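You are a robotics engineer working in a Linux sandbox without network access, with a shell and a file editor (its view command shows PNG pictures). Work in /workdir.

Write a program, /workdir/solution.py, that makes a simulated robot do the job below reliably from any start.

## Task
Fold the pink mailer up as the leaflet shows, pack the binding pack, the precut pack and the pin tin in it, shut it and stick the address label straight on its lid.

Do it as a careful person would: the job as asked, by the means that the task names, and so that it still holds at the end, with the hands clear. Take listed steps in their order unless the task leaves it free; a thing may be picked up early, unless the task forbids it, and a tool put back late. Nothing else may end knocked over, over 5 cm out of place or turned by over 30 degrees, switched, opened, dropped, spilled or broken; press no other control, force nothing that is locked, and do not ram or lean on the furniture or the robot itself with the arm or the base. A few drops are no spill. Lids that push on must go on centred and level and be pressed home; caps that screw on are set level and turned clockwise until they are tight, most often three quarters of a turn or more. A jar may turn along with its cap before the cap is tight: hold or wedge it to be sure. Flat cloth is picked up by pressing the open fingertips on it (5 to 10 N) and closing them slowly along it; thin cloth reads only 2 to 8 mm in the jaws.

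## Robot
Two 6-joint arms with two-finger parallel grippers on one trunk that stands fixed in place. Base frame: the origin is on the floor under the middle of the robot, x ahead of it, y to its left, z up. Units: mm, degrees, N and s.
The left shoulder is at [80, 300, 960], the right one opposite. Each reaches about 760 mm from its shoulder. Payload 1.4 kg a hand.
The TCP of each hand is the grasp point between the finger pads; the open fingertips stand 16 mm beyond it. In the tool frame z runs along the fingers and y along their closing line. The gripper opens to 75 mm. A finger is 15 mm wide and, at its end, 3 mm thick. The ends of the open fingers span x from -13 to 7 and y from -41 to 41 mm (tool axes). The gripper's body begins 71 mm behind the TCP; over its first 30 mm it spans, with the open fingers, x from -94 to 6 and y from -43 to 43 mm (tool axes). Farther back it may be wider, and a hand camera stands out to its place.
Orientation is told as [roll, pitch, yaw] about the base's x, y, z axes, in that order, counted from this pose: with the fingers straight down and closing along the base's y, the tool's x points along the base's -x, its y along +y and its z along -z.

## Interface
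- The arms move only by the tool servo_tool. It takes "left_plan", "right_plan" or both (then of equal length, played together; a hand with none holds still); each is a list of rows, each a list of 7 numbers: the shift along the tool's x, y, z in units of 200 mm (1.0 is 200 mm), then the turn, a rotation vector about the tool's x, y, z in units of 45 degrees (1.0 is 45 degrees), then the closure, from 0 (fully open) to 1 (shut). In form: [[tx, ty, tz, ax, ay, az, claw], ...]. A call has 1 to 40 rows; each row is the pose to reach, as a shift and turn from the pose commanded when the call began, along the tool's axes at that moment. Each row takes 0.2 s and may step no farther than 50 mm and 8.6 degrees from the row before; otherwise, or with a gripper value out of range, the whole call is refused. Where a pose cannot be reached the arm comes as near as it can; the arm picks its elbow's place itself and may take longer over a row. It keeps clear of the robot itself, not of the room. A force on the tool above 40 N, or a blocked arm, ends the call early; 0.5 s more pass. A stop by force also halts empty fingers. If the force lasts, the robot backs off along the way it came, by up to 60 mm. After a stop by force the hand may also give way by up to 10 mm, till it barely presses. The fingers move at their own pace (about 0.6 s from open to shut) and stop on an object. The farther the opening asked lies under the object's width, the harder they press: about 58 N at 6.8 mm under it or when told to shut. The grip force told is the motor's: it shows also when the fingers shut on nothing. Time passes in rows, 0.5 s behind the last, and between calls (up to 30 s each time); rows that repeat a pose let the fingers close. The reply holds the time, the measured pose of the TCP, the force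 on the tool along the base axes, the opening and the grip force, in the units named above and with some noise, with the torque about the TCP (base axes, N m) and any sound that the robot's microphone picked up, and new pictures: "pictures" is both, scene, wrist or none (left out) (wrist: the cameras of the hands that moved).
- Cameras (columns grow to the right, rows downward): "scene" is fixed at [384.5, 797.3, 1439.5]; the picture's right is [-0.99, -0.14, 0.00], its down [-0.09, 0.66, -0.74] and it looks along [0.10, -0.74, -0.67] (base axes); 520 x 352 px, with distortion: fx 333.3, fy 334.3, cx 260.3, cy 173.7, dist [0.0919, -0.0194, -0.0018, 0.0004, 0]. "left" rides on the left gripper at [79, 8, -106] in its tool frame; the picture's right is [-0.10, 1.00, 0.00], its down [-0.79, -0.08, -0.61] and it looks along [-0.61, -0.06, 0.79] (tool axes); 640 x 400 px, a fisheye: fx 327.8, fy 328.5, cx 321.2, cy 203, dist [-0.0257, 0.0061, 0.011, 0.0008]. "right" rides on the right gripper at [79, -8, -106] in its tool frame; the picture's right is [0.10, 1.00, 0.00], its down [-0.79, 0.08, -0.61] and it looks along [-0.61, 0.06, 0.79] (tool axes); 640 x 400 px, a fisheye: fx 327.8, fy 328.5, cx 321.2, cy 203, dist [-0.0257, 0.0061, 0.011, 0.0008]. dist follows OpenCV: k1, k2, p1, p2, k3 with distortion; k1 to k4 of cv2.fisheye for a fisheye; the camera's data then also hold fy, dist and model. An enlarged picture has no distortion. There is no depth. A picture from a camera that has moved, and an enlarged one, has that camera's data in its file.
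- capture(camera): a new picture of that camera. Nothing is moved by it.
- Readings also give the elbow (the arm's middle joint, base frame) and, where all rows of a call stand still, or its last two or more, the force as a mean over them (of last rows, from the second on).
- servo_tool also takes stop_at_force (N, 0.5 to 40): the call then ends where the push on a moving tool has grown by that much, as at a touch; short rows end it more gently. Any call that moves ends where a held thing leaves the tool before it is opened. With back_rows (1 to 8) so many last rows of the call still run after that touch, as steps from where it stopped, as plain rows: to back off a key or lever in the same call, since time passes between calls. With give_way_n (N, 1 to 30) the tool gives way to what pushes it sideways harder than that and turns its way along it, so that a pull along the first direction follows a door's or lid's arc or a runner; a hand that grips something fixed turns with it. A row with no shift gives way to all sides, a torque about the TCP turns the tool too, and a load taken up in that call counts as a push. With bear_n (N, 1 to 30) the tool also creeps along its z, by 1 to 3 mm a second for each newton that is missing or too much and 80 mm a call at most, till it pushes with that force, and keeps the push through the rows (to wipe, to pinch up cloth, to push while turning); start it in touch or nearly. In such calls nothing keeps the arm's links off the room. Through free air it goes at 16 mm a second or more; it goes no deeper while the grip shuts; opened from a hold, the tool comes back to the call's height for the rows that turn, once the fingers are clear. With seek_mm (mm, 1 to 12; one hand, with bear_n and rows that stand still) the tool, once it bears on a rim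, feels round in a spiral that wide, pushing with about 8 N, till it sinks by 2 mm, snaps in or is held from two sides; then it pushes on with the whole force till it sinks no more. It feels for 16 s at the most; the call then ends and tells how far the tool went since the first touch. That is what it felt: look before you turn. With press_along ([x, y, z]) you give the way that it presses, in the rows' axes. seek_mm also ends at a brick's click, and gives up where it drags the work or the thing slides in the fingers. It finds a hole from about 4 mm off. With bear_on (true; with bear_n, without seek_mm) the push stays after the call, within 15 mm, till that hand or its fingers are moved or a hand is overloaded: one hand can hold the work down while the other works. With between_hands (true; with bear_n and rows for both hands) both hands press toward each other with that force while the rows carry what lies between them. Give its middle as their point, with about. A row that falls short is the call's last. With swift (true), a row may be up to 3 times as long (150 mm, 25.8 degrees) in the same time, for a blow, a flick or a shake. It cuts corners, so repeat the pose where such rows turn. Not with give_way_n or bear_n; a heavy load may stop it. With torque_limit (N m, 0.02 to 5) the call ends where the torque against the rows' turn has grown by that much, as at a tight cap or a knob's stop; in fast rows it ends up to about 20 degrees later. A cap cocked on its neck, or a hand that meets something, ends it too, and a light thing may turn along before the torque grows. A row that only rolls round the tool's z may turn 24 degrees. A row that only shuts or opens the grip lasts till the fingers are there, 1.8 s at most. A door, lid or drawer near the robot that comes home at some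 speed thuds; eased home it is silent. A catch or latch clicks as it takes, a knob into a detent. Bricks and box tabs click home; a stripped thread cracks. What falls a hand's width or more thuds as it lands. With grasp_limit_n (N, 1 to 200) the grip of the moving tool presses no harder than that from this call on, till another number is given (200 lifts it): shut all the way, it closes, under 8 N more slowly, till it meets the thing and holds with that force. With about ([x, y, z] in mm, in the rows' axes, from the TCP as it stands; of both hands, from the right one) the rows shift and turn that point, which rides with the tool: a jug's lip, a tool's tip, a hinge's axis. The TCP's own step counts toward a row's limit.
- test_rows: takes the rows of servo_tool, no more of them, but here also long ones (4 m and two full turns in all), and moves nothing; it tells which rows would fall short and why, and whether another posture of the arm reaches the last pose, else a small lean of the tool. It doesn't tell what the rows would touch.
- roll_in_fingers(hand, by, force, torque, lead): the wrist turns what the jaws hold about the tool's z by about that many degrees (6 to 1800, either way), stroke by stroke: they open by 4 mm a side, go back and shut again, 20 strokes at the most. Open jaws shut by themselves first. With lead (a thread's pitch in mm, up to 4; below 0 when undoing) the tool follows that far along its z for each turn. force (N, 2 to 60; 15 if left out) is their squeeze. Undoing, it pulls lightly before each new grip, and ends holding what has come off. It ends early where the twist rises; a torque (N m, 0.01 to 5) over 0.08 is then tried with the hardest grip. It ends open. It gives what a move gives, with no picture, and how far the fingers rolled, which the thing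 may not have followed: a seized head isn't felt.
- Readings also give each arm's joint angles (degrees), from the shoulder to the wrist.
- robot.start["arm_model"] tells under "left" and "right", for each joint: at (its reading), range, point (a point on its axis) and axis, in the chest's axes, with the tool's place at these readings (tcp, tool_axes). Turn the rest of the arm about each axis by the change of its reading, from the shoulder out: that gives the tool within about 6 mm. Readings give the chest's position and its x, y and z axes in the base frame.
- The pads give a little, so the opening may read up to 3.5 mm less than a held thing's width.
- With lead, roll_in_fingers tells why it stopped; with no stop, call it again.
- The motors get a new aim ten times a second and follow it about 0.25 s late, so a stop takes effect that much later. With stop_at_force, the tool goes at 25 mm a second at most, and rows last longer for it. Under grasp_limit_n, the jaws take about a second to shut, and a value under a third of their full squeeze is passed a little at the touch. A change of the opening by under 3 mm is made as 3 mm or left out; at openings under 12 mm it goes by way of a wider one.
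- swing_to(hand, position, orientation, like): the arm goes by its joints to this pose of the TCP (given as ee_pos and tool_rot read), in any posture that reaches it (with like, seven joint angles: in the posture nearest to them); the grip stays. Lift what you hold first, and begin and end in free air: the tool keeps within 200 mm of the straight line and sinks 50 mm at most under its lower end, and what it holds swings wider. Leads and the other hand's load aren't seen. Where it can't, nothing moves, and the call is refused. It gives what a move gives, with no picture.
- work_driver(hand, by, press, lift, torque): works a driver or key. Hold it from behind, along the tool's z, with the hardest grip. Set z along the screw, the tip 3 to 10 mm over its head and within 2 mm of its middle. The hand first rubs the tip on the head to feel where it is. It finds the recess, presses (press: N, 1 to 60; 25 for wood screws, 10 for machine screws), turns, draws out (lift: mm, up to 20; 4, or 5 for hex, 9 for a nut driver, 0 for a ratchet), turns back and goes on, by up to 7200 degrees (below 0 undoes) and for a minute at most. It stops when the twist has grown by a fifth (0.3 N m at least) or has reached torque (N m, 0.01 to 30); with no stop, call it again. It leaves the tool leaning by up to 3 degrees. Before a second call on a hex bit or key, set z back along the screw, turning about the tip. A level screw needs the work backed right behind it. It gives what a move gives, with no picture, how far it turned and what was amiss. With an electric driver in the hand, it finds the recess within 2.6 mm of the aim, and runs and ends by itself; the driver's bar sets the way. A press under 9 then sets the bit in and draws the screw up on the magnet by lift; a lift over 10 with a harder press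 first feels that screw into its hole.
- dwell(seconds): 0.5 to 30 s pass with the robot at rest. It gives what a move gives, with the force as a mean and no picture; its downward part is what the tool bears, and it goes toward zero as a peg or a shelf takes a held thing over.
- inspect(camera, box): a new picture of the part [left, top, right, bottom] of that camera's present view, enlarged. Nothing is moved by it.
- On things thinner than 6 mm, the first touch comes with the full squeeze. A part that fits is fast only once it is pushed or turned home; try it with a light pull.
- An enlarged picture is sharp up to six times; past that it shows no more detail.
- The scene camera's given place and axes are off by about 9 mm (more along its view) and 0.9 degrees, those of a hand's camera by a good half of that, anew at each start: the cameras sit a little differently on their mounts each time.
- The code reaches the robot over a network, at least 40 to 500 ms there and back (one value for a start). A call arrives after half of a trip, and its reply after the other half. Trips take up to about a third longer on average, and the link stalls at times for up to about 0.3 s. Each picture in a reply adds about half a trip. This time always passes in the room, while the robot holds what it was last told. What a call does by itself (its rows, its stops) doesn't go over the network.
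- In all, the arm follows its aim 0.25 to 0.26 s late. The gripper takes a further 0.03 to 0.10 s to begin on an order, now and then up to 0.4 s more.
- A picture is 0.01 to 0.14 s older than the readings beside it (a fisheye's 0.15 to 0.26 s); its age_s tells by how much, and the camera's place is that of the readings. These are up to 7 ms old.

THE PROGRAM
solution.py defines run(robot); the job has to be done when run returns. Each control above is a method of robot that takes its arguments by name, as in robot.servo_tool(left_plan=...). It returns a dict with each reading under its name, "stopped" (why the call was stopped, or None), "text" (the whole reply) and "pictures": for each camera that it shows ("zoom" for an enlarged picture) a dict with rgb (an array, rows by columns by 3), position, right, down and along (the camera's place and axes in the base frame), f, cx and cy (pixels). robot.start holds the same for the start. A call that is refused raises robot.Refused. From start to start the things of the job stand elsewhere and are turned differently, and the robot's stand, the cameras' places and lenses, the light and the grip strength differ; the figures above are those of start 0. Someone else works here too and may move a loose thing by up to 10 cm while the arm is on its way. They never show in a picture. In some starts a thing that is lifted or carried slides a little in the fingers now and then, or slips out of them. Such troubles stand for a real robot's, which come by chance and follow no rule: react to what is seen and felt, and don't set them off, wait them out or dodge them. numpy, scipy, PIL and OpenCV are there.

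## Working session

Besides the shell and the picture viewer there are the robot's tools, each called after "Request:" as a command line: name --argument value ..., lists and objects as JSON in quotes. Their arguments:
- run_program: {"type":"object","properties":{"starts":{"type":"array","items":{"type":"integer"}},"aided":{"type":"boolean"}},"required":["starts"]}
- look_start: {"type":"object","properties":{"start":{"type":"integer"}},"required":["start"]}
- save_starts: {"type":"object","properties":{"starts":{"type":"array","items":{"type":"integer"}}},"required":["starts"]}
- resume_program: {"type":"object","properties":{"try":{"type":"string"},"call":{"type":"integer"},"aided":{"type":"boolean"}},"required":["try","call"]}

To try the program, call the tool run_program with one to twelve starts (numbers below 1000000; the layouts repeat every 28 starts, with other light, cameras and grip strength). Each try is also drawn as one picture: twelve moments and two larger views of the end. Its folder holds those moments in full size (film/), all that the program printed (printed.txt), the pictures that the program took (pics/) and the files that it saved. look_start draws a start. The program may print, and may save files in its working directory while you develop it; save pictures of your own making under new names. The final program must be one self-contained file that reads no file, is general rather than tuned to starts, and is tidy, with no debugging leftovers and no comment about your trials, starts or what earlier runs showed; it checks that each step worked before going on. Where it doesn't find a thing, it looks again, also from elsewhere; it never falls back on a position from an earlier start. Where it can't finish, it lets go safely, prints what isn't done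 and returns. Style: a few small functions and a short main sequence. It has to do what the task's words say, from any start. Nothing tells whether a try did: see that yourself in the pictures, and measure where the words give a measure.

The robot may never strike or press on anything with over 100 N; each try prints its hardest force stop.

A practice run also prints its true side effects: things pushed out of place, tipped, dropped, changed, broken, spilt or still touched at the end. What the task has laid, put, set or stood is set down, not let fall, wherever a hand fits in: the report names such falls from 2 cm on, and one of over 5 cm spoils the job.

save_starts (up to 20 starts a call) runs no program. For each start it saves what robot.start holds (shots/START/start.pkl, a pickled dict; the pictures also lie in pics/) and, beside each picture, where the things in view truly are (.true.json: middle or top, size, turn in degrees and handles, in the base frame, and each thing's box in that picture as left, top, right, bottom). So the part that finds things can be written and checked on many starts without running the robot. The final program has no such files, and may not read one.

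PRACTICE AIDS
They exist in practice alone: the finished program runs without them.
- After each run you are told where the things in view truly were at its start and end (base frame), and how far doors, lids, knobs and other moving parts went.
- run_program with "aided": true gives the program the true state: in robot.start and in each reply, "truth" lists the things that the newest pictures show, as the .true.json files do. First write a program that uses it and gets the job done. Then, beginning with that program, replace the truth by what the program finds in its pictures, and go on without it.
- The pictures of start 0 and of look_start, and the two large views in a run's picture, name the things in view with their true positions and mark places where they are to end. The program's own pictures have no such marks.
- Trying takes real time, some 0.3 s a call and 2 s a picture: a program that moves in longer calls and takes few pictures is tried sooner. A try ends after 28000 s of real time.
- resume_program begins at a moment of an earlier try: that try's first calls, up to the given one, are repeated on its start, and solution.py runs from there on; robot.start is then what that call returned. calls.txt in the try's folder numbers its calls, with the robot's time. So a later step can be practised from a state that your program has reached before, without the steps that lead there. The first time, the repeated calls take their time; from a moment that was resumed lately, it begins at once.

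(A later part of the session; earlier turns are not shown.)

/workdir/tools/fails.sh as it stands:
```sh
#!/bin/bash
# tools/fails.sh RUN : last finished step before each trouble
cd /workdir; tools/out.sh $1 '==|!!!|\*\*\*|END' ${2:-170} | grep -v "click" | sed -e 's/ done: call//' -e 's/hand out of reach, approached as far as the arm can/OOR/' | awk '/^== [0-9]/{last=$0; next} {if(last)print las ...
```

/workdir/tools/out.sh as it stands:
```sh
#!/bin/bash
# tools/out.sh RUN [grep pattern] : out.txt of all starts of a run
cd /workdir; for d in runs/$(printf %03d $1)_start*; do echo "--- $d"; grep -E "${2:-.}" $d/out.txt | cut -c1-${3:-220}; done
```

Request:
run_program --starts '[0,3,5,7,8,9,10,11,12,15,17,26]' --aided true

```text
start 0: the program ran to its end; ended at 2044 s after 930 calls; force stops 0; side effects: none; picture: runs/070_start0/film.png
truly, at the start (base frame, mm): pink mailer middle [422.0, 185.0, 741.0], turned -55.0 degrees; binding pack middle [431.0, -166.0, 748.0], turned -86.0 degrees; pink mailer inside top [426.0, 188.0, 742.0], turned -55.0 degrees; precut pack middle [394.0, 427.0, 748.0], turned -115.0 degrees; pin tin middle [560.0, 399.0, 750.0], turned 129.0 degrees; address label middle [585.0, -149.0, 815.0], turned -86.0 degrees; pink mailer left wall top middle [333.0, 315.0, 741.0], turned to -0.0 degrees (shut 90.0, open 0.0); pink mailer left outer wall middle [352.0, 288.0, 741.0], turned to 0.0 degrees (shut 90.0, open 0.0); pink mailer left inner wall middle [314.0, 342.0, 741.0], turned to -0.0 degrees (shut 90.0, open 0.0); pink mailer left front ear middle [284.0, 232.0, 741.0], turned to -0.0 degrees (shut 90.0, open 0.0); pink mailer right front ear middle [416.0, 39.0, 741.0], turned to -0.0 degrees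 (shut 90.0, open 0.0); pink mailer left back ear middle [428.0, 332.0, 741.0], turned to 0.0 degrees (shut 90.0, open 0.0); pink mailer front wall middle [349.0, 135.0, 741.0], turned to 0.0 degrees (shut 90.0, open 0.0); pink mailer back wall middle [496.0, 236.0, 741.0], turned to -0.0 degrees (shut 90.0, open 0.0); pink mailer left lid wing middle [508.0, 376.0, 741.0], turned to -0.0 degrees (shut 90.0, open 0.0); pink mailer right outer wall middle [493.0, 83.0, 741.0], turned to -0.0 degrees (shut 90.0, open 0.0)
truly, at the end (base frame, mm): pink mailer middle [424.0, 3.0, 741.0], turned -72.0 degrees; address label middle [428.0, 1.0, 802.0], turned -71.0 degrees; cone pin middle [460.0, -525.0, 784.0], turned -90.0 degrees
truly, parts that move: pink mailer left wall top turns from 90 (shut) to 0 (open) degrees: -0 at the start, -10.4 to 103.7 on the way, 88.1 at the end; pink mailer left outer wall turns from 90 (shut) to 0 (open) degrees: 0 at the start, -7 to 90.4 on the way, 89.6 at the end; pink mailer left inner wall turns from 90 (shut) to 0 (open) degrees: -0 at the start, -10.6 to 107.4 on the way, 91.2 at the end; pink mailer left front ear turns from 90 (shut) to 0 (open) degrees: -0 at the start, -2 to 146.4 on the way, 89.5 at the end; pink mailer right front ear turns from 90 (shut) to 0 (open) degrees: -0 at the start, -1.4 to 150.3 on the way, 89.5 at the end; pink mailer left back ear turns from 90 (shut) to 0 (open) degrees: 0 at the start, -80.3 to 140.6 on the way, 89.5 at the end; pink mailer front wall turns from 90 (shut) to 0 (open) degrees: 0 at the start, -0.1 to 138.2 on the way, 89.6 at the end; pink mailer back wall turns from 90 (shut) to 0 (open) degrees: -0 at the start, -1.9 to 130.8 on the way, 90.6 at the end

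start 3: the program ran to its end; ended at 2129 s after 1079 calls; force stops 0; side effects: none; picture: runs/070_start3/film.png
truly, at the start (base frame, mm): pink mailer middle [418.0, 45.0, 741.0], turned -67.0 degrees; binding pack middle [386.0, -327.0, 748.0], turned -99.0 degrees; pink mailer inside top [422.0, 47.0, 742.0], turned -67.0 degrees; precut pack middle [388.0, 339.0, 748.0], turned -50.0 degrees; pin tin middle [493.0, 286.0, 748.0], turned -81.0 degrees; address label middle [609.0, -232.0, 815.0], turned -79.0 degrees; pink mailer left wall top middle [357.0, 191.0, 741.0], turned to 0.0 degrees (shut 90.0, open 0.0); pink mailer left inner wall middle [344.0, 221.0, 741.0], turned to 0.0 degrees (shut 90.0, open 0.0); pink mailer left outer wall middle [370.0, 160.0, 741.0], turned to -0.0 degrees (shut 90.0, open 0.0); pink mailer right front ear middle [382.0, -97.0, 741.0], turned to -0.0 degrees (shut 90.0, open 0.0); pink mailer left back ear middle [454.0, 187.0, 741.0], turned to 0.0 degrees (shut 90.0, open 0.0); pink mailer front wall middle [336.0, 10.0, 741.0], turned to 0.0 degrees (shut 90.0, open 0.0); pink mailer left front ear middle [292.0, 119.0, 741.0], turned to -0.0 degrees (shut 90.0, open 0.0); pink mailer right outer wall middle [466.0, -70.0, 741.0], turned to -0.0 degrees (shut 90.0, open 0.0); pink mailer right wall top middle [479.0, -100.0, 741.0], turned to 0.0 degrees (shut 90.0, open 0.0); pink mailer right inner wall middle [492.0, -131.0, 741.0], turned to 0.0 degrees (shut 90.0, open 0.0)
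truly, at the end (base frame, mm): address label middle [576.0, -234.0, 783.0], turned -79.0 degrees; cone pin middle [410.0, -575.0, 784.0], turned -90.0 degrees; cone pin middle [455.0, -575.0, 784.0], turned -90.0 degrees
truly, parts that move: pink mailer left wall top turns from 90 (shut) to 0 (open) degrees: 0 at the start, -9.8 to 103.1 on the way, 88.9 at the end; pink mailer left inner wall turns from 90 (shut) to 0 (open) degrees: 0 at the start, -10.1 to 108.2 on the way, 90.7 at the end; pink mailer left outer wall turns from 90 (shut) to 0 (open) degrees: -0 at the start, -7 to 90.4 on the way, 89.6 at the end; pink mailer right front ear turns from 90 (shut) to 0 (open) degrees: -0 at the start, -1.4 to 149 on the way, 89.5 at the end; pink mailer left back ear turns from 90 (shut) to 0 (open) degrees: 0 at the start, -79.1 to 141.9 on the way, 89.5 at the end; pink mailer front wall turns from 90 (shut) to 0 (open) degrees: 0 at the start, 0 to 138.6 on the way, 89.2 at the end; pink mailer left front ear turns from 90 (shut) to 0 (open) degrees: -0 at the start, -2.5 to 148.7 on the way, 89.5 at the end; pink mailer right outer wall turns from 90 (shut) to 0 (open) degrees: -0 at the start, -0 to 90.4 on the way, 89.6 at the end

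start 5: the program ran to its end; ended at 1677 s after 924 calls; force stops 0; side effects: none; picture: runs/070_start5/film.png
truly, at the start (base frame, mm): pink mailer middle [442.0, -127.0, 741.0], turned -95.0 degrees; binding pack middle [499.0, -459.0, 748.0], turned 156.0 degrees; pink mailer inside top [446.0, -128.0, 742.0], turned -95.0 degrees; precut pack middle [550.0, 180.0, 748.0], turned -150.0 degrees; pin tin middle [643.0, 91.0, 748.0], turned 71.0 degrees; address label middle [668.0, -369.0, 815.0], turned -89.0 degrees; pink mailer right front ear middle [344.0, -235.0, 741.0], turned to -0.0 degrees (shut 90.0, open 0.0); pink mailer right inner wall middle [425.0, -317.0, 741.0], turned to 0.0 degrees (shut 90.0, open 0.0); pink mailer right wall top middle [428.0, -284.0, 741.0], turned to 0.0 degrees (shut 90.0, open 0.0); pink mailer right outer wall middle [431.0, -251.0, 741.0], turned to -0.0 degrees (shut 90.0, open 0.0); pink mailer front wall middle [353.0, -119.0, 741.0], turned to 0.0 degrees (shut 90.0, open 0.0); pink mailer right back ear middle [519.0, -252.0, 741.0], turned to 0.0 degrees (shut 90.0, open 0.0); pink mailer back wall middle [531.0, -135.0, 741.0], turned to -0.0 degrees (shut 90.0, open 0.0); pink mailer right lid wing middle [611.0, -252.0, 741.0], turned to 0.0 degrees (shut 90.0, open 0.0); pink mailer left front ear middle [365.0, -3.0, 741.0], turned to -0.0 degrees (shut 90.0, open 0.0); pink mailer left outer wall middle [454.0, -3.0, 741.0], turned to -0.0 degrees (shut 90.0, open 0.0)
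truly, at the end (base frame, mm): pink mailer middle [427.0, -42.0, 741.0], turned -81.0 degrees; address label middle [427.0, -43.0, 802.0], turned -81.0 degrees
truly, parts that move: pink mailer right front ear turns from 90 (shut) to 0 (open) degrees: -0 at the start, -1 to 143.2 on the way, 89.5 at the end; pink mailer right inner wall turns from 90 (shut) to 0 (open) degrees: 0 at the start, 0 to 106 on the way, 91.2 at the end; pink mailer right wall top turns from 90 (shut) to 0 (open) degrees: 0 at the start, 0 to 104.2 on the way, 88.2 at the end; pink mailer right outer wall turns from 90 (shut) to 0 (open) degrees: -0 at the start, -0 to 90.4 on the way, 89.6 at the end; pink mailer front wall turns from 90 (shut) to 0 (open) degrees: 0 at the start, 0 to 137.4 on the way, 89.4 at the end; pink mailer right back ear turns from 90 (shut) to 0 (open) degrees: 0 at the start, -80.2 to 142.3 on the way, 89.5 at the end; pink mailer back wall turns from 90 (shut) to 0 (open) degrees: -0 at the start, -0.8 to 144.9 on the way, 91 at the end; pink mailer right lid wing turns from 90 (shut) to 0 (open) degrees: 0 at the start, 0 to 149.9 on the way, 89.5 at the end

start 7: the program ran to its end; ended at 2059 s after 945 calls; force stops 0; side effects: none; picture: runs/070_start7/film.png
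truly, at the start (base frame, mm): pink mailer middle [409.0, 27.0, 741.0], turned -96.0 degrees; binding pack middle [378.0, -269.0, 748.0], turned -110.0 degrees; pink mailer inside top [413.0, 27.0, 742.0], turned -96.0 degrees; precut pack middle [617.0, 316.0, 748.0], turned -100.0 degrees; pin tin middle [555.0, 191.0, 748.0], turned 94.0 degrees; address label middle [594.0, -274.0, 815.0], turned -126.0 degrees; pink mailer right front ear middle [310.0, -80.0, 741.0], turned to -0.0 degrees (shut 90.0, open 0.0); pink mailer right wall top middle [393.0, -130.0, 741.0], turned to 0.0 degrees (shut 90.0, open 0.0); pink mailer right inner wall middle [390.0, -162.0, 741.0], turned to 0.0 degrees (shut 90.0, open 0.0); pink mailer right outer wall middle [397.0, -96.0, 741.0], turned to -0.0 degrees (shut 90.0, open 0.0); pink mailer front wall middle [320.0, 36.0, 741.0], turned to 0.0 degrees (shut 90.0, open 0.0); pink mailer right back ear middle [485.0, -97.0, 741.0], turned to 0.0 degrees (shut 90.0, open 0.0); pink mailer back wall middle [498.0, 19.0, 741.0], turned to -0.0 degrees (shut 90.0, open 0.0); pink mailer right lid wing middle [577.0, -98.0, 741.0], turned to 0.0 degrees (shut 90.0, open 0.0); pink mailer left front ear middle [333.0, 152.0, 741.0], turned to -0.0 degrees (shut 90.0, open 0.0); pink mailer left outer wall middle [421.0, 151.0, 741.0], turned to -0.0 degrees (shut 90.0, open 0.0)
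truly, at the end (base frame, mm): pink mailer middle [430.0, -53.0, 741.0], turned -79.0 degrees; address label middle [428.0, -59.0, 802.0], turned -79.0 degrees; cone pin middle [410.0, -575.0, 784.0], turned -90.0 degrees; cone pin middle [455.0, -575.0, 784.0], turned -90.0 degrees
truly, parts that move: pink mailer right front ear turns from 90 (shut) to 0 (open) degrees: -0 at the start, -0.9 to 148.1 on the way, 89.5 at the end; pink mailer right wall top turns from 90 (shut) to 0 (open) degrees: 0 at the start, 0 to 104.5 on the way, 87.4 at the end; pink mailer right inner wall turns from 90 (shut) to 0 (open) degrees: 0 at the start, 0 to 106 on the way, 91.9 at the end; pink mailer right outer wall turns from 90 (shut) to 0 (open) degrees: -0 at the start, -0 to 90.4 on the way, 89.5 at the end; pink mailer front wall turns from 90 (shut) to 0 (open) degrees: 0 at the start, 0 to 137.4 on the way, 89.5 at the end; pink mailer right back ear turns from 90 (shut) to 0 (open) degrees: 0 at the start, -79.4 to 1.4 on the way, -58.3 at the end; pink mailer back wall turns from 90 (shut) to 0 (open) degrees: -0 at the start, -2.4 to 130.6 on the way, 90.6 at the end; pink mailer right lid wing turns from 90 (shut) to 0 (open) degrees: 0 at the start, 0 to 150.1 on the way, 89.6 at the end

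start 8: the program ran to its end; ended at 2501 s after 1149 calls; force stops 0; side effects: none; picture: runs/070_start8/film.png
truly, at the start (base frame, mm): pink mailer middle [487.0, 9.0, 741.0], turned 42.0 degrees; binding pack middle [484.0, -243.0, 748.0], turned 89.0 degrees; pink mailer inside top [484.0, 12.0, 742.0], turned 42.0 degrees; precut pack middle [506.0, 271.0, 748.0], turned -34.0 degrees; pin tin middle [510.0, 362.0, 748.0], turned 30.0 degrees; address label middle [612.0, -223.0, 815.0], turned -60.0 degrees; pink mailer left inner wall middle [345.0, -118.0, 741.0], turned to 0.0 degrees (shut 90.0, open 0.0); pink mailer left wall top middle [369.0, -96.0, 741.0], turned to 0.0 degrees (shut 90.0, open 0.0); pink mailer left outer wall middle [394.0, -74.0, 741.0], turned to -0.0 degrees (shut 90.0, open 0.0); pink mailer left back ear middle [341.0, -3.0, 741.0], turned to 0.0 degrees (shut 90.0, open 0.0); pink mailer left front ear middle [458.0, -134.0, 741.0], turned to -0.0 degrees (shut 90.0, open 0.0); pink mailer left lid wing middle [286.0, 70.0, 741.0], turned to 0.0 degrees (shut 90.0, open 0.0); pink mailer back wall middle [427.0, 76.0, 741.0], turned to -0.0 degrees (shut 90.0, open 0.0); pink mailer tuck flap middle [311.0, 205.0, 741.0], turned to -0.0 degrees (shut 90.0, open 0.0); pink mailer lid middle [368.0, 142.0, 741.0], turned to -0.0 degrees (shut 90.0, open 0.0); pink mailer front wall middle [546.0, -57.0, 741.0], turned to 0.0 degrees (shut 90.0, open 0.0)
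truly, at the end (base frame, mm): address label middle [575.0, -228.0, 782.0], turned -59.0 degrees; cone pin middle [460.0, -525.0, 784.0], turned -90.0 degrees
truly, parts that move: pink mailer left inner wall turns from 90 (shut) to 0 (open) degrees: 0 at the start, -13.6 to 108.4 on the way, 90.6 at the end; pink mailer left wall top turns from 90 (shut) to 0 (open) degrees: 0 at the start, -13.2 to 103.8 on the way, 88.9 at the end; pink mailer left outer wall turns from 90 (shut) to 0 (open) degrees: -0 at the start, -8.7 to 90.4 on the way, 89.6 at the end; pink mailer left back ear turns from 90 (shut) to 0 (open) degrees: 0 at the start, -79.6 to 144.9 on the way, 89.5 at the end; pink mailer left front ear turns from 90 (shut) to 0 (open) degrees: -0 at the start, -1.5 to 147.8 on the way, 89.5 at the end; pink mailer left lid wing turns from 90 (shut) to 0 (open) degrees: 0 at the start, 0 to 155.2 on the way, 92.5 at the end; pink mailer back wall turns from 90 (shut) to 0 (open) degrees: -0 at the start, -2.3 to 141.6 on the way, 91.2 at the end; pink mailer tuck flap turns from 90 (shut) to 0 (open) degrees: -0 at the start, -0 to 119.8 on the way, 88.8 at the end

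start 9: the program ran to its end; ended at 2422 s after 1156 calls; force stops 0; side effects: none; picture: runs/070_start9/film.png
truly, at the start (base frame, mm): pink mailer middle [302.0, 57.0, 741.0], turned -106.0 degrees; binding pack middle [380.0, -232.0, 748.0], turned -132.0 degrees; pink mailer inside top [306.0, 56.0, 742.0], turned -106.0 degrees; precut pack middle [236.0, 280.0, 748.0], turned 64.0 degrees; pin tin middle [336.0, 408.0, 748.0], turned -98.0 degrees; address label middle [502.0, -260.0, 815.0], turned -116.0 degrees; pink mailer right back ear middle [353.0, -80.0, 741.0], turned to 0.0 degrees (shut 90.0, open 0.0); pink mailer right outer wall middle [266.0, -62.0, 741.0], turned to -0.0 degrees (shut 90.0, open 0.0); pink mailer right wall top middle [257.0, -94.0, 741.0], turned to 0.0 degrees (shut 90.0, open 0.0); pink mailer right inner wall middle [248.0, -126.0, 741.0], turned to 0.0 degrees (shut 90.0, open 0.0); pink mailer right lid wing middle [443.0, -98.0, 741.0], turned to 0.0 degrees (shut 90.0, open 0.0); pink mailer back wall middle [388.0, 32.0, 741.0], turned to -0.0 degrees (shut 90.0, open 0.0); pink mailer right front ear middle [184.0, -30.0, 741.0], turned to -0.0 degrees (shut 90.0, open 0.0); pink mailer lid middle [472.0, 7.0, 741.0], turned to -0.0 degrees (shut 90.0, open 0.0); pink mailer left outer wall middle [337.0, 176.0, 741.0], turned to -0.0 degrees (shut 90.0, open 0.0); pink mailer left front ear middle [250.0, 194.0, 741.0], turned to -0.0 degrees (shut 90.0, open 0.0)
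truly, at the end (base frame, mm): pink mailer middle [413.0, -75.0, 741.0], turned -80.0 degrees; address label middle [411.0, -78.0, 802.0], turned -81.0 degrees; cone pin middle [360.0, -525.0, 784.0], turned -90.0 degrees; cone pin middle [405.0, -525.0, 784.0], turned -90.0 degrees; cone pin middle [450.0, -525.0, 784.0], turned -90.0 degrees; thread guide middle [435.0, -428.0, 753.0], turned -180.0 degrees
truly, parts that move: pink mailer right back ear turns from 90 (shut) to 0 (open) degrees: 0 at the start, -79.7 to 146.2 on the way, 89.5 at the end; pink mailer right outer wall turns from 90 (shut) to 0 (open) degrees: -0 at the start, -0 to 90.4 on the way, 89.6 at the end; pink mailer right wall top turns from 90 (shut) to 0 (open) degrees: 0 at the start, 0 to 104.2 on the way, 87.6 at the end; pink mailer right inner wall turns from 90 (shut) to 0 (open) degrees: 0 at the start, 0 to 105 on the way, 91.7 at the end; pink mailer right lid wing turns from 90 (shut) to 0 (open) degrees: 0 at the start, 0 to 150.2 on the way, 89.8 at the end; pink mailer back wall turns from 90 (shut) to 0 (open) degrees: -0 at the start, -2.1 to 112.9 on the way, 90.9 at the end; pink mailer right front ear turns from 90 (shut) to 0 (open) degrees: -0 at the start, -0.6 to 145.5 on the way, 89.5 at the end; pink mailer lid turns from 90 (shut) to 0 (open) degrees: -0 at the start, -85.1 to 91.2 on the way, 91.1 at the end

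start 10: the program ran to its end; ended at 1916 s after 979 calls; force stops 0; side effects: none; picture: runs/070_start10/film.png
truly, at the start (base frame, mm): pink mailer middle [383.0, -60.0, 741.0], turned -122.0 degrees; binding pack middle [276.0, -255.0, 750.0], turned 96.0 degrees; pink mailer inside top [387.0, -62.0, 742.0], turned -122.0 degrees; precut pack middle [306.0, 237.0, 748.0], turned -13.0 degrees; pin tin middle [412.0, 251.0, 748.0], turned 76.0 degrees; address label middle [492.0, -374.0, 815.0], turned -116.0 degrees; pink mailer right wall top middle [301.0, -194.0, 741.0], turned to -0.0 degrees (shut 90.0, open 0.0); pink mailer right outer wall middle [318.0, -166.0, 741.0], turned to -0.0 degrees (shut 90.0, open 0.0); pink mailer left front ear middle [370.0, 86.0, 741.0], turned to -0.0 degrees (shut 90.0, open 0.0); pink mailer right back ear middle [397.0, -205.0, 741.0], turned to 0.0 degrees (shut 90.0, open 0.0); pink mailer right inner wall middle [283.0, -222.0, 741.0], turned to -0.0 degrees (shut 90.0, open 0.0); pink mailer front wall middle [308.0, -13.0, 741.0], turned to 0.0 degrees (shut 90.0, open 0.0); pink mailer right front ear middle [247.0, -113.0, 741.0], turned to -0.0 degrees (shut 90.0, open 0.0); pink mailer left outer wall middle [449.0, 46.0, 741.0], turned to -0.0 degrees (shut 90.0, open 0.0); pink mailer right lid wing middle [479.0, -246.0, 741.0], turned to 0.0 degrees (shut 90.0, open 0.0); pink mailer back wall middle [460.0, -107.0, 741.0], turned to -0.0 degrees (shut 90.0, open 0.0)
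truly, at the end (base frame, mm): pink mailer middle [420.0, 9.0, 741.0], turned -76.0 degrees; address label middle [417.0, 6.0, 802.0], turned -75.0 degrees; cone pin middle [410.0, -625.0, 784.0], turned -90.0 degrees; cone pin middle [455.0, -625.0, 784.0], turned -90.0 degrees
truly, parts that move: pink mailer right wall top turns from 90 (shut) to 0 (open) degrees: -0 at the start, -0 to 104.1 on the way, 87.8 at the end; pink mailer right outer wall turns from 90 (shut) to 0 (open) degrees: -0 at the start, -0 to 90.4 on the way, 89.6 at the end; pink mailer left front ear turns from 90 (shut) to 0 (open) degrees: -0 at the start, -2.6 to 148.3 on the way, 89.5 at the end; pink mailer right back ear turns from 90 (shut) to 0 (open) degrees: 0 at the start, -77.1 to 141.6 on the way, 89.5 at the end; pink mailer right inner wall turns from 90 (shut) to 0 (open) degrees: -0 at the start, -0 to 106.2 on the way, 91.5 at the end; pink mailer front wall turns from 90 (shut) to 0 (open) degrees: 0 at the start, 0 to 138.6 on the way, 89.3 at the end; pink mailer right front ear turns from 90 (shut) to 0 (open) degrees: -0 at the start, -1.4 to 143.9 on the way, 89.5 at the end; pink mailer left outer wall turns from 90 (shut) to 0 (open) degrees: -0 at the start, -9.2 to 90.4 on the way, 89.6 at the end

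start 11: the program ran to its end; ended at 2022 s after 1060 calls; force stops 1, the hardest at 40 N; side effects: none; picture: runs/070_start11/film.png
truly, at the start (base frame, mm): pink mailer middle [426.0, 197.0, 741.0], turned -119.0 degrees; binding pack middle [483.0, -181.0, 748.0], turned -104.0 degrees; pink mailer inside top [430.0, 195.0, 742.0], turned -119.0 degrees; precut pack middle [360.0, 398.0, 748.0], turned 22.0 degrees; pin tin middle [560.0, 390.0, 749.0], turned -129.0 degrees; address label middle [600.0, -227.0, 815.0], turned -83.0 degrees; pink mailer right inner wall middle [335.0, 29.0, 741.0], turned to 0.0 degrees (shut 90.0, open 0.0); pink mailer right wall top middle [351.0, 58.0, 741.0], turned to 0.0 degrees (shut 90.0, open 0.0); pink mailer right outer wall middle [367.0, 87.0, 741.0], turned to -0.0 degrees (shut 90.0, open 0.0); pink mailer right front ear middle [293.0, 136.0, 741.0], turned to -0.0 degrees (shut 90.0, open 0.0); pink mailer right back ear middle [447.0, 52.0, 741.0], turned to 0.0 degrees (shut 90.0, open 0.0); pink mailer front wall middle [348.0, 239.0, 741.0], turned to -0.0 degrees (shut 90.0, open 0.0); pink mailer left front ear middle [405.0, 341.0, 741.0], turned to -0.0 degrees (shut 90.0, open 0.0); pink mailer right lid wing middle [532.0, 15.0, 741.0], turned to 0.0 degrees (shut 90.0, open 0.0); pink mailer left outer wall middle [486.0, 306.0, 741.0], turned to -0.0 degrees (shut 90.0, open 0.0); pink mailer back wall middle [505.0, 153.0, 741.0], turned to -0.0 degrees (shut 90.0, open 0.0)
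truly, at the end (base frame, mm): pink mailer middle [434.0, -47.0, 741.0], turned -80.0 degrees; address label middle [436.0, -50.0, 802.0], turned -80.0 degrees
truly, parts that move: pink mailer right inner wall turns from 90 (shut) to 0 (open) degrees: 0 at the start, 0 to 105.3 on the way, 91.6 at the end; pink mailer right wall top turns from 90 (shut) to 0 (open) degrees: 0 at the start, -0.1 to 105.3 on the way, 87.7 at the end; pink mailer right outer wall turns from 90 (shut) to 0 (open) degrees: -0 at the start, -0 to 90.4 on the way, 89.5 at the end; pink mailer right front ear turns from 90 (shut) to 0 (open) degrees: -0 at the start, -0.2 to 142.9 on the way, 89.5 at the end; pink mailer right back ear turns from 90 (shut) to 0 (open) degrees: 0 at the start, -77.5 to 1.3 on the way, -58.1 at the end; pink mailer front wall turns from 90 (shut) to 0 (open) degrees: -0 at the start, -0 to 136 on the way, 89.6 at the end; pink mailer left front ear turns from 90 (shut) to 0 (open) degrees: -0 at the start, -1.4 to 148 on the way, 89.5 at the end; pink mailer right lid wing turns from 90 (shut) to 0 (open) degrees: 0 at the start, 0 to 145.8 on the way, 89.1 at the end

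start 12: the program ran to its end; ended at 1734 s after 938 calls; force stops 0; side effects: none; picture: runs/070_start12/film.png
truly, at the start (base frame, mm): pink mailer middle [424.0, 82.0, 741.0], turned -65.0 degrees; binding pack middle [395.0, -293.0, 748.0], turned 133.0 degrees; pink mailer inside top [428.0, 84.0, 742.0], turned -65.0 degrees; precut pack middle [433.0, 389.0, 748.0], turned -154.0 degrees; pin tin middle [606.0, 345.0, 748.0], turned 151.0 degrees; address label middle [552.0, -227.0, 815.0], turned -129.0 degrees; pink mailer left outer wall middle [372.0, 196.0, 741.0], turned to -0.0 degrees (shut 90.0, open 0.0); pink mailer left wall top middle [359.0, 226.0, 741.0], turned to 0.0 degrees (shut 90.0, open 0.0); pink mailer left front ear middle [296.0, 152.0, 741.0], turned to -0.0 degrees (shut 90.0, open 0.0); pink mailer right front ear middle [393.0, -61.0, 741.0], turned to -0.0 degrees (shut 90.0, open 0.0); pink mailer left inner wall middle [345.0, 256.0, 741.0], turned to 0.0 degrees (shut 90.0, open 0.0); pink mailer left back ear middle [456.0, 225.0, 741.0], turned to 0.0 degrees (shut 90.0, open 0.0); pink mailer front wall middle [343.0, 45.0, 741.0], turned to 0.0 degrees (shut 90.0, open 0.0); pink mailer right outer wall middle [476.0, -31.0, 741.0], turned to -0.0 degrees (shut 90.0, open 0.0); pink mailer back wall middle [506.0, 120.0, 741.0], turned to -0.0 degrees (shut 90.0, open 0.0); pink mailer right wall top middle [490.0, -61.0, 741.0], turned to 0.0 degrees (shut 90.0, open 0.0)
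truly, at the end (base frame, mm): pink mailer middle [441.0, -38.0, 741.0], turned -80.0 degrees; address label middle [444.0, -40.0, 802.0], turned -78.0 degrees; cone pin middle [460.0, -575.0, 784.0], turned -90.0 degrees
truly, parts that move: pink mailer left outer wall turns from 90 (shut) to 0 (open) degrees: -0 at the start, -8.1 to 90.4 on the way, 89.6 at the end; pink mailer left wall top turns from 90 (shut) to 0 (open) degrees: 0 at the start, -13.8 to 103.5 on the way, 89.2 at the end; pink mailer left front ear turns from 90 (shut) to 0 (open) degrees: -0 at the start, -3.7 to 149.1 on the way, 89.5 at the end; pink mailer right front ear turns from 90 (shut) to 0 (open) degrees: -0 at the start, -1.1 to 149.1 on the way, 89.5 at the end; pink mailer left inner wall turns from 90 (shut) to 0 (open) degrees: 0 at the start, -14.2 to 108.2 on the way, 90.2 at the end; pink mailer left back ear turns from 90 (shut) to 0 (open) degrees: 0 at the start, -78.6 to 144 on the way, 89.5 at the end; pink mailer front wall turns from 90 (shut) to 0 (open) degrees: 0 at the start, 0 to 139.4 on the way, 89.4 at the end; pink mailer right outer wall turns from 90 (shut) to 0 (open) degrees: -0 at the start, -0 to 90.4 on the way, 89.6 at the end

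start 15: the program ran to its end; ended at 2216 s after 1023 calls; force stops 0; side effects: none; picture: runs/070_start15/film.png
truly, at the start (base frame, mm): pink mailer middle [451.0, -2.0, 741.0], turned -79.0 degrees; binding pack middle [588.0, -312.0, 748.0], turned -131.0 degrees; pink mailer inside top [455.0, -1.0, 742.0], turned -79.0 degrees; precut pack middle [455.0, 288.0, 748.0], turned -24.0 degrees; pin tin middle [690.0, 262.0, 748.0], turned 166.0 degrees; address label middle [687.0, -320.0, 815.0], turned -77.0 degrees; cone pin middle [510.0, -625.0, 784.0], turned -90.0 degrees; pink mailer left inner wall middle [416.0, 185.0, 741.0], turned to 0.0 degrees (shut 90.0, open 0.0); cone pin middle [555.0, -625.0, 784.0], turned -90.0 degrees; thread guide middle [585.0, -528.0, 753.0], turned -180.0 degrees; pink mailer left wall top middle [422.0, 153.0, 741.0], turned to 0.0 degrees (shut 90.0, open 0.0); cone pin middle [600.0, -625.0, 784.0], turned -90.0 degrees; pink mailer right front ear middle [386.0, -133.0, 741.0], turned to -0.0 degrees (shut 90.0, open 0.0); pink mailer right inner wall middle [485.0, -189.0, 741.0], turned to 0.0 degrees (shut 90.0, open 0.0); pink mailer left front ear middle [343.0, 97.0, 741.0], turned to -0.0 degrees (shut 90.0, open 0.0)
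truly, at the end (base frame, mm): pink mailer middle [445.0, -42.0, 741.0], turned -77.0 degrees; address label middle [444.0, -43.0, 802.0], turned -76.0 degrees
truly, parts that move: pink mailer left inner wall turns from 90 (shut) to 0 (open) degrees: 0 at the start, -9.8 to 107.7 on the way, 90.8 at the end; pink mailer left wall top turns from 90 (shut) to 0 (open) degrees: 0 at the start, -9.5 to 103.3 on the way, 88.5 at the end; pink mailer right front ear turns from 90 (shut) to 0 (open) degrees: -0 at the start, -0.3 to 144.5 on the way, 89.5 at the end; pink mailer right inner wall turns from 90 (shut) to 0 (open) degrees: 0 at the start, 0 to 107.9 on the way, 91.6 at the end; pink mailer left front ear turns from 90 (shut) to 0 (open) degrees: -0 at the start, -0.5 to 145 on the way, 89.5 at the end; pink mailer left outer wall turns from 90 (shut) to 0 (open) degrees: -0 at the start, -6.8 to 90.4 on the way, 89.6 at the end; pink mailer front wall turns from 90 (shut) to 0 (open) degrees: 0 at the start, 0 to 135.8 on the way, 89.4 at the end; pink mailer left back ear turns from 90 (shut) to 0 (open) degrees: 0 at the start, -77.6 to 138.7 on the way, 89.5 at the end

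start 17: the program ran to its end; ended at 1954 s after 969 calls; force stops 0; side effects: none; picture: runs/070_start17/film.png
truly, at the start (base frame, mm): pink mailer middle [456.0, 154.0, 741.0], turned -102.0 degrees; binding pack middle [488.0, -304.0, 748.0], turned 107.0 degrees; pink mailer inside top [460.0, 153.0, 742.0], turned -102.0 degrees; precut pack middle [680.0, 253.0, 750.0], turned -51.0 degrees; pin tin middle [621.0, 365.0, 748.0], turned 104.0 degrees; address label middle [702.0, -219.0, 815.0], turned -57.0 degrees; pink mailer right inner wall middle [415.0, -32.0, 741.0], turned to 0.0 degrees (shut 90.0, open 0.0); pink mailer right wall top middle [422.0, 0.0, 741.0], turned to 0.0 degrees (shut 90.0, open 0.0); pink mailer right front ear middle [345.0, 59.0, 741.0], turned to -0.0 degrees (shut 90.0, open 0.0); pink mailer right outer wall middle [429.0, 32.0, 741.0], turned to -0.0 degrees (shut 90.0, open 0.0); pink mailer front wall middle [369.0, 173.0, 741.0], turned to 0.0 degrees (shut 90.0, open 0.0); pink mailer left front ear middle [395.0, 287.0, 741.0], turned to -0.0 degrees (shut 90.0, open 0.0); pink mailer right back ear middle [517.0, 21.0, 741.0], turned to 0.0 degrees (shut 90.0, open 0.0); pink mailer left outer wall middle [482.0, 276.0, 741.0], turned to -0.0 degrees (shut 90.0, open 0.0); pink mailer left wall top middle [490.0, 308.0, 741.0], turned to 0.0 degrees (shut 90.0, open 0.0); pink mailer right lid wing middle [608.0, 10.0, 741.0], turned to 0.0 degrees (shut 90.0, open 0.0)
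truly, at the end (base frame, mm): pink mailer middle [442.0, -58.0, 741.0], turned -80.0 degrees; address label middle [437.0, -56.0, 802.0], turned -80.0 degrees
truly, parts that move: pink mailer right inner wall turns from 90 (shut) to 0 (open) degrees: 0 at the start, 0 to 105.1 on the way, 92 at the end; pink mailer right wall top turns from 90 (shut) to 0 (open) degrees: 0 at the start, 0 to 104 on the way, 87.3 at the end; pink mailer right front ear turns from 90 (shut) to 0 (open) degrees: -0 at the start, -1.2 to 152.2 on the way, 89.5 at the end; pink mailer right outer wall turns from 90 (shut) to 0 (open) degrees: -0 at the start, -0 to 90.4 on the way, 89.6 at the end; pink mailer front wall turns from 90 (shut) to 0 (open) degrees: 0 at the start, 0 to 139.1 on the way, 89.2 at the end; pink mailer left front ear turns from 90 (shut) to 0 (open) degrees: -0 at the start, -3.3 to 146.9 on the way, 89.5 at the end; pink mailer right back ear turns from 90 (shut) to 0 (open) degrees: 0 at the start, -79.7 to 141.6 on the way, 89.5 at the end; pink mailer left outer wall turns from 90 (shut) to 0 (open) degrees: -0 at the start, -9.1 to 90.4 on the way, 89.6 at the end

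start 26: the program ran to its end; ended at 1701 s after 934 calls; force stops 0; side effects: none; picture: runs/070_start26/film.png
truly, at the start (base frame, mm): pink mailer middle [325.0, 30.0, 741.0], turned -82.0 degrees; binding pack middle [300.0, -320.0, 748.0], turned -119.0 degrees; pink mailer inside top [329.0, 31.0, 742.0], turned -82.0 degrees; precut pack middle [403.0, 320.0, 748.0], turned -30.0 degrees; pin tin middle [500.0, 272.0, 748.0], turned 75.0 degrees; address label middle [511.0, -244.0, 815.0], turned -81.0 degrees; pink mailer right wall top middle [348.0, -126.0, 741.0], turned to 0.0 degrees (shut 90.0, open 0.0); pink mailer right outer wall middle [343.0, -93.0, 741.0], turned to -0.0 degrees (shut 90.0, open 0.0); pink mailer right front ear middle [255.0, -98.0, 741.0], turned to -0.0 degrees (shut 90.0, open 0.0); pink mailer right inner wall middle [353.0, -158.0, 741.0], turned to 0.0 degrees (shut 90.0, open 0.0); pink mailer left outer wall middle [307.0, 153.0, 741.0], turned to -0.0 degrees (shut 90.0, open 0.0); pink mailer left wall top middle [302.0, 186.0, 741.0], turned to 0.0 degrees (shut 90.0, open 0.0); pink mailer left inner wall middle [298.0, 219.0, 741.0], turned to 0.0 degrees (shut 90.0, open 0.0); pink mailer left front ear middle [221.0, 133.0, 741.0], turned to -0.0 degrees (shut 90.0, open 0.0); pink mailer right back ear middle [429.0, -73.0, 741.0], turned to 0.0 degrees (shut 90.0, open 0.0); pink mailer left back ear middle [395.0, 159.0, 741.0], turned to 0.0 degrees (shut 90.0, open 0.0)
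truly, at the end (base frame, mm): pink mailer middle [407.0, -54.0, 741.0], turned -82.0 degrees; address label middle [407.0, -56.0, 802.0], turned -81.0 degrees; cone pin middle [360.0, -525.0, 784.0], turned -90.0 degrees; cone pin middle [405.0, -525.0, 784.0], turned -90.0 degrees; cone pin middle [450.0, -525.0, 784.0], turned -90.0 degrees
truly, parts that move: pink mailer right wall top turns from 90 (shut) to 0 (open) degrees: 0 at the start, 0 to 104.2 on the way, 87.9 at the end; pink mailer right outer wall turns from 90 (shut) to 0 (open) degrees: -0 at the start, -0 to 90.4 on the way, 89.6 at the end; pink mailer right front ear turns from 90 (shut) to 0 (open) degrees: -0 at the start, -0.2 to 145.3 on the way, 89.5 at the end; pink mailer right inner wall turns from 90 (shut) to 0 (open) degrees: 0 at the start, 0 to 105.7 on the way, 91.6 at the end; pink mailer left outer wall turns from 90 (shut) to 0 (open) degrees: -0 at the start, -8.3 to 90.4 on the way, 89.6 at the end; pink mailer left wall top turns from 90 (shut) to 0 (open) degrees: 0 at the start, -12.9 to 103.8 on the way, 89.5 at the end; pink mailer left inner wall turns from 90 (shut) to 0 (open) degrees: 0 at the start, -13.3 to 108.1 on the way, 89.9 at the end; pink mailer left front ear turns from 90 (shut) to 0 (open) degrees: -0 at the start, -0.5 to 147.1 on the way, 89.5 at the end
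```

```bash
cd /workdir; tools/fails.sh 70 190
```

```text
--- runs/070_start0
== 18 check lid and label 923 t=2032 cpu=56 mem=196
[930] peek END true [424   3 741 -72   0] off [-9.8 -8.3 -0.9] lw=90 rbe=-59(90) lid=92(88) tuck=88(80) rw=91
--- runs/070_start10
== 4 move the precut pack aside 198 t=411 cpu=21 mem=196
   [294] !!! the blank did not tip ['fold_front:1681', 'get_under_front:1667', 'tip_blank:1653']
== 18 check lid and label 972 t=1907 cpu=51 mem=196
[979] peek END true [420   9 741 -76   0] off [-5.9 -8.4 -0.4] rw=90 lid=91 lw=93 tuck=89
--- runs/070_start11
== 7 build the left wall 573 t=1078 cpu=31 mem=195
   [615] *** {'stopped': 'stopped in row 1 (right hand): the force on the tool passed its limit at 40 N (the readings are from after the stop); the commanded pose is now the measured one'}
   [615] !!! stopped in row 1 (right hand): the force on the tool passed its limit at 40 N (the readings are from after the stop); the commanded pose is now the measured one ['build_side:187
== 9 pack the binding pack 729 t=1391 cpu=38 mem=195
   [739] !!! the pin tin is not between the fingers ['stow:1927', 'pick:1408']
   [754] !!! the pin tin has been moved ['stow:1927', 'pick:1403']
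== 18 check lid and label 1053 t=2013 cpu=56 mem=195
[1060] peek END true [434 -47 741 -80   0] off [-7.6  1.8  0.1] rbe=-58(90) rw=89 lid=92 lw=92 tuck=88(91)
--- runs/070_start12
== 1 find the packs 139 t=278 cpu=19 mem=196
   [146] !!! the binding pack is not between the fingers ['move_aside:1470', 'park:1462', 'pick:1408']
   [159] !!! the binding pack has been moved ['move_aside:1470', 'park:1462', 'pick:1403']
== 18 check lid and label 931 t=1727 cpu=59 mem=196
[938] peek END true [441 -38 741 -80   0] off [-11.4  -3.8  -0.5] lw=89 lid=91(87) tuck=88 rw=91
--- runs/070_start15
== 5 raise the front wall 359 t=787 cpu=26 mem=196
   [455] !!! the back crease stands at 85 degrees ['fold_back:1769', 'check:1624']
== 18 check lid and label 1016 t=2204 cpu=58 mem=196
[1023] peek END true [445 -42 741 -77   0] off [-6.2 -3.2 -0.7] lw=92 lid=91 tuck=88 rw=91
--- runs/070_start17
== 8 build the right wall 616 t=1247 cpu=34 mem=196
   [641] *** {'stopped': 'stopped in row 4 (right hand): the held thing left the tool; the commanded pose is now the measured one'}
   [641] !!! stopped in row 4 (right hand): the held thing left the tool; the commanded pose is now the measured one ['stow:1929', 'put:2366', 'put:1416', 'reach:452', 'steer:443', 'move:418
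   [642] *** {'stopped': 'stopped in row 1 (right hand): the held thing left the tool; the commanded pose is now the measured one'}
== 18 check lid and label 962 t=1944 cpu=55 mem=196
[969] peek END true [442 -58 741 -80   0] off [ 3.1 11.8  1.3] rw=92 lid=91(85) lw=92 tuck=89
--- runs/070_start26
== 5 raise the front wall 323 t=592 cpu=26 mem=197
   [337] *** {'right OOR': 'row 3 (row 3: joint 6 at its end (1 is at the shoulder); short by 16.0 mm and 1.0 degrees)'}
   [337] !!! the right hand fell short of its way ['fold_back:1753', 'hold_front:1726', 'take_front:1711', 'release:1601', 'move:418', 'move:519', 'play:544']
== 18 check lid and label 925 t=1692 cpu=66 mem=197
[934] peek END true [407 -54 741 -82   0] off [0.3 7.5 0.5] rw=89 lid=91 lw=90 tuck=89
--- runs/070_start3
== 1 find the packs 140 t=308 cpu=19 mem=196
   [148] !!! the binding pack is not between the fingers ['move_aside:1470', 'park:1462', 'pick:1408']
   [163] !!! the binding pack has been moved ['move_aside:1470', 'park:1462', 'pick:1403']
== 15 shut the lid 865 t=1745 cpu=60 mem=196
   [957] !!! the label was not found ['stick_label:2137', 'take_label:2095', 'find_label:2090']
   [1011] !!! the label has been moved ['stick_label:2137', 'take_label:2105']
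   [1069] !!! the label has been moved ['stick_label:2137', 'take_label:2105']
== FAILED in stick the label on at call 1079: Failed('stick_label failed 3 times') ['attempt:2209']
--- runs/070_start5
== 18 check lid and label 917 t=1670 cpu=53 mem=196
[924] peek END true [427 -42 741 -81   0] off [10.9 -4.8 -0.5] rw=90 lw=90 lid=91 tuck=89
--- runs/070_start7
== 8 build the right wall 607 t=1322 cpu=35 mem=196
   [631] *** {'stopped': 'stopped in row 4 (right hand): the held thing left the tool; the commanded pose is now the measured one'}
   [631] !!! stopped in row 4 (right hand): the held thing left the tool; the commanded pose is now the measured one ['stow:1929', 'put:2366', 'put:1416', 'reach:452', 'steer:443', 'move:418
== 18 check lid and label 938 t=2048 cpu=56 mem=196
[945] peek END true [430 -53 741 -79   0] off [-9.8  3.9  0.5] rbe=-58(90) rw=90 lw=93 lid=92 tuck=88
--- runs/070_start8
== 15 shut the lid 826 t=1798 cpu=55 mem=212
   [933] !!! the label was not found ['stick_label:2137', 'take_label:2095', 'find_label:2090']
   [1042] !!! the label was not found ['stick_label:2137', 'take_label:2095', 'find_label:2090']
   [1143] !!! the label was not found ['stick_label:2137', 'take_label:2095', 'find_label:2090']
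== FAILED in stick the label on at call 1149: Failed('stick_label failed 3 times') ['attempt:2209']
--- runs/070_start9
== 8 build the right wall 706 t=1462 cpu=40 mem=196
   [727] !!! the binding pack is not between the fingers ['stow:1927', 'pick:1408']
   [746] !!! the binding pack has been moved ['stow:1927', 'pick:1403']
== 14 fold the left wing 954 t=1999 cpu=59 mem=196
   [1012] !!! the lid stands at 56 degrees ['shut:2031']
== 18 check lid and label 1147 t=2409 cpu=70 mem=196
[1156] peek END true [413 -75 741 -80   0] off [-16.9   5.9   0.9] rw=90(87) lid=91(87) tuck=88 lw=93(98)
```

```bash
cd /workdir && for s in 0 7 11; do echo "-- $s"; awk '/^== 6/{p=1} p; /^== 8/{exit}' runs/070_start$s/out.txt | cut -c1-190 | tail -n +9; done
```

```text
-- 0
   [491] *** {'heard': 'click, click'}
[496] look 279/0.86 true [446 145 741 -70   0] off [-7.1 -9.2 -1.4] rbe=-45 lid=-38(-42)
== 7 build the left wall done: call 496 t=1088 cpu=31 mem=196
[501] look 293/0.89 true [446 145 741 -70   0] off [-7.2 -9.1 -1.6] rbe=-45 lid=-38(-42)
[514] look 139/0.86 true [ 444   -8  741 -103    0] off [-10.5  -7.1  -0.8] rbe=-45 lid=-41
[529] peek push_ear true [ 444   -8  741 -103    0] off [-10.5  -7.1  -0.8] rfe=150(45) rbe=-42 lid=-41
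[534] look 341/0.90 true [ 444   -8  741 -103    0] off [-11.7  -9.3  -0.9] rbe=-42 lid=-41
[552] peek push_ear true [ 444   -8  741 -103    0] off [-11.7  -9.3  -0.9] rbe=-45(45) lid=-41
[557] look 281/0.78 true [ 444   -8  741 -103    0] off [-10.3  -8.7  -1. ] rbe=-45(88) lid=-41
[564] peek fold_side true [ 443  -11  743 -104    1] off [-9.3 -5.7 -0. ] ro=22(0) rt=9(0) ri=8(0) rbe=-45(88) lid=-41
[585] peek fold_side true [ 443  -10  741 -103    0] off [-9.3 -6.7 -1. ] ro=90(52) rt=105(45) ri=54(45) rbe=-45(88) lid=-41
   [588] *** {'heard': 'click, click'}
[593] look 215/0.83 true [ 443  -10  741 -103    0] off [-10.6  -7.8  -1.3] rbe=-45(90) lid=-41
== 8 build the right wall done: call 593 t=1307 cpu=35 mem=196
-- 7
   [505] *** {'heard': 'click, click'}
[510] look 284/0.89 true [468  51 741 -72   0] off [-10.5   5.    1.1] rbe=-44 lid=-40(-44)
== 7 build the left wall done: call 510 t=1112 cpu=31 mem=196
[515] look 303/0.85 true [468  51 741 -72   0] off [-10.8   4.7   1. ] rbe=-44 lid=-40(-44)
[528] look 119/0.82 true [ 428  -23  741 -107    0] off [-10.    3.2   0.8] rbe=-44 lid=-43
[543] peek push_ear true [ 428  -23  741 -107    0] off [-10.    3.2   0.8] rfe=148(45) rbe=-42 lid=-43
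[548] look 296/0.85 true [ 428  -23  741 -107    0] off [-9.7  2.6  0.9] rbe=-42 lid=-43
[566] peek push_ear true [ 428  -23  741 -107    0] off [-9.7  2.6  0.9] rbe=-45(45) lid=-43
[571] look 278/0.82 true [ 428  -23  741 -107    0] off [-8.4  2.7  0.8] rbe=-45(89) lid=-43
[578] peek fold_side true [ 427  -26  743 -108    1] off [-7.4  5.7  1.8] rt=8(0) ri=8(0) ro=21(0) rbe=-45(89) lid=-43
[599] peek fold_side true [ 427  -25  741 -108    0] off [-7.4  4.7  1.8] rt=104(45) ri=57(45) ro=90(52) rbe=-45(89) lid=-43
   [602] *** {'heard': 'click, click'}
[607] look 215/0.80 true [ 427  -26  741 -107    0] off [-9.7  4.1  0.4] rbe=-45(90) lid=-43
== 8 build the right wall done: call 607 t=1322 cpu=35 mem=196
-- 11
   [568] *** {'heard': 'click, click'}
[573] look 329/0.91 true [470  83 741 -71   0] off [-7.2  0.9 -0.2] rbe=-37 lid=-31
== 7 build the left wall done: call 573 t=1078 cpu=31 mem=195
[578] look 334/0.90 true [470  83 741 -71   0] off [-7.5  0.8 -0.2] rbe=-37 lid=-31
[591] look 131/0.92 true [ 433  -18  741 -107    0] off [-7.5  0.7  0.4] rbe=-37 lid=-33
[606] peek push_ear true [ 433  -18  741 -107    0] off [-7.5  0.7  0.4] rfe=143(45) rbe=-36 lid=-33
[611] look 299/0.90 true [ 433  -18  741 -107    0] off [-8.9  1.1  0.5] rfe=85 rbe=-36 lid=-33
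   [615] *** {'stopped': 'stopped in row 1 (right hand): the force on the tool passed its limit at 40 N (the readings are from after the stop); the commanded pose is now the measured one'}
   [615] !!! stopped in row 1 (right hand): the force on the tool passed its limit at 40 N (the readings are from after the stop); the commanded pose is now the measured one ['build_side:187
[626] look 196/0.93 true [ 436  -20  741 -107    0] off [-8.6  0.4  0.2] rfe=85 rbe=-36(51) lid=-34
[631] look 286/0.88 true [ 436  -20  741 -107    0] off [-7.7  0.5 -0.1] rfe=85 rbe=-36(51) lid=-34
[640] look 120/0.92 true [ 434  -21  741 -108    0] off [-7.8  1.   0.6] rfe=85 rbe=-36(51) lid=-34
[652] peek push_ear true [ 434  -21  741 -108    0] off [-7.8  1.   0.6] rfe=85 rbe=-36(45) lid=-34
[657] look 239/0.76 true [ 434  -21  741 -108    0] off [-8.8  2.9  0.7] rfe=85 rbe=-36(90) lid=-34
[664] peek fold_side true [ 434  -18  742 -108    1] off [-8.8 -0.1  0.7] ri=9(0) rt=9(0) ro=18(0) rfe=85 rbe=-36(90) lid=-34
[685] peek fold_side true [ 434  -18  741 -108    0] off [-8.8 -0.1  0.7] ri=57(45) rt=105(45) ro=90(52) rbe=-36(90) lid=-34
   [687] *** {'heard': 'click, click'}
[692] look 204/0.85 true [ 434  -19  741 -108    0] off [-8.3  1.9  0.7] rbe=-36(90) lid=-34
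== 8 build the right wall done: call 692 t=1319 cpu=35 mem=195
```

```bash
cd /workdir && for s in 3 8; do echo "-- $s"; awk '/^== 15/{p=1} p' runs/070_start$s/out.txt | cut -c1-150 | head -12; done; cat tools/pics.py
```

```text
-- 3
== 15 shut the lid done: call 865 t=1745 cpu=60 mem=196
[866] look 119/0.99 true [438 -42 741 -77   0] off [-7.1 -4.7 -0.6] lw=89 lid=91 tuck=89 rw=91
[871] label [576.0, -234.0, 783.0] -79.0 tilt 72 in box [218.1  91.3  43. ] -2.0 off [-214.  -202.3 -103. ] 0.37 gap 74.5
[875] label [576.0, -234.0, 783.0] -79.0 tilt 72 in box [218.1  91.3  43. ] -2.0 off [-254.3 -219.3  -99.4] 0.37 gap 74.5
[879] label [576.0, -234.0, 783.0] -79.0 tilt 72 in box [218.1  91.3  43. ] -2.0 off [-214.7 -197.  -101.4] 0.35 gap 74.5
[891] label [576.0, -234.0, 783.0] -79.0 tilt 72 in box [218.1  91.3  43. ] -2.0 off [-16.7 257.3   9.6] 0.37 gap 74.5
[895] label [576.0, -234.0, 783.0] -79.0 tilt 72 in box [218.1  91.3  43. ] -2.0 off [ 15.  224.   13.6] 0.36 gap 74.5
[899] label [576.0, -234.0, 783.0] -79.0 tilt 72 in box [218.1  91.3  43. ] -2.0 off [ 29.  182.7  11.2] 0.25 gap 74.5
[908] label [576.0, -234.0, 783.0] -79.0 tilt 72 in box [218.1  91.3  43. ] -2.0 off [-26.3 -10.3  -1.4] 0.70 gap 74.5
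[912] label [576.0, -234.0, 783.0] -79.0 tilt 72 in box [218.1  91.3  43. ] -2.0 off [-27.3 -14.3   5.2] 0.44 gap 74.5
[916] label [576.0, -234.0, 783.0] -79.0 tilt 72 in box [218.1  91.3  43. ] -2.0 off [-29.3 -10.3  -0.8] 0.40 gap 74.5
[926] label [576.0, -234.0, 783.0] -79.0 tilt 72 in box [218.1  91.3  43. ] -2.0 off [-28.   -9.7  -0.8] 0.42 gap 74.5
-- 8
== 15 shut the lid done: call 826 t=1798 cpu=55 mem=212
[827] look 118/0.98 true [432 -42 741 -79   0] off [ 4.2 -5.8 -0.8] lw=92 tuck=89 lid=91 rw=91
[832] label [575.0, -228.0, 782.0] -59.0 tilt 68 in box [209.9 104.9  42. ] 20.0 off [-142.3 -160.3 -116.6] 0.28 gap 75.0
[836] label [575.0, -228.0, 782.0] -59.0 tilt 68 in box [209.9 104.9  42. ] 20.0 off [-164.  -263.7 -125.4] 0.30 gap 75.0
[840] label [575.0, -228.0, 782.0] -59.0 tilt 68 in box [209.9 104.9  42. ] 20.0 off [-142.7 -178.  -102.6] 0.22 gap 75.0
[852] label [575.0, -228.0, 782.0] -59.0 tilt 68 in box [209.9 104.9  42. ] 20.0 off [-159.   213.3  -24.6] 0.34 gap 75.0
[856] label [575.0, -228.0, 782.0] -59.0 tilt 68 in box [209.9 104.9  42. ] 20.0 off [-270.3  139.7  -12.6] 0.42 gap 75.0
[860] label [575.0, -228.0, 782.0] -59.0 tilt 68 in box [209.9 104.9  42. ] 20.0 off [-291.7   94.3  -15. ] 0.38 gap 75.0
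[869] label [575.0, -228.0, 782.0] -59.0 tilt 68 in box [209.9 104.9  42. ] 20.0 off [-14.3 -10.3 -13.2] 0.46 gap 75.0
[873] label [575.0, -228.0, 782.0] -59.0 tilt 68 in box [209.9 104.9  42. ] 20.0 off [-14.  -16.3  -1.2] 0.61 gap 75.0
[877] label [575.0, -228.0, 782.0] -59.0 tilt 68 in box [209.9 104.9  42. ] 20.0 off [-13.3 -19.3   1.2] 0.47 gap 75.0
[887] label [575.0, -228.0, 782.0] -59.0 tilt 68 in box [209.9 104.9  42. ] 20.0 off [-14.3 -14.   -0.6] 0.56 gap 75.0
exec(open('/workdir/tools/off.py').read())
run,st=int(sys.argv[1]),int(sys.argv[2]); ns=list(map(int,sys.argv[3:]))
d=rdir(run,st); log=pickle.load(open(d+'/log.pkl','rb'))[0]
caps=[(e[0],e[2]['camera']) for e in log if e[1] in('capture','inspect')]
ims=[]
for n in ns:
    k,cam=min(caps,key=lambda c:abs(c[0]-n)); p=pic(d,k); im=p['rgb']
    if cam!='scene': im=im[::-1,::-1].copy()
    s=520/im.shape[1]; ims.append(tagged(cv2.resize(im,None,fx=s,fy=s),f'{k} {cam}'))
sheet(ims,3)
```

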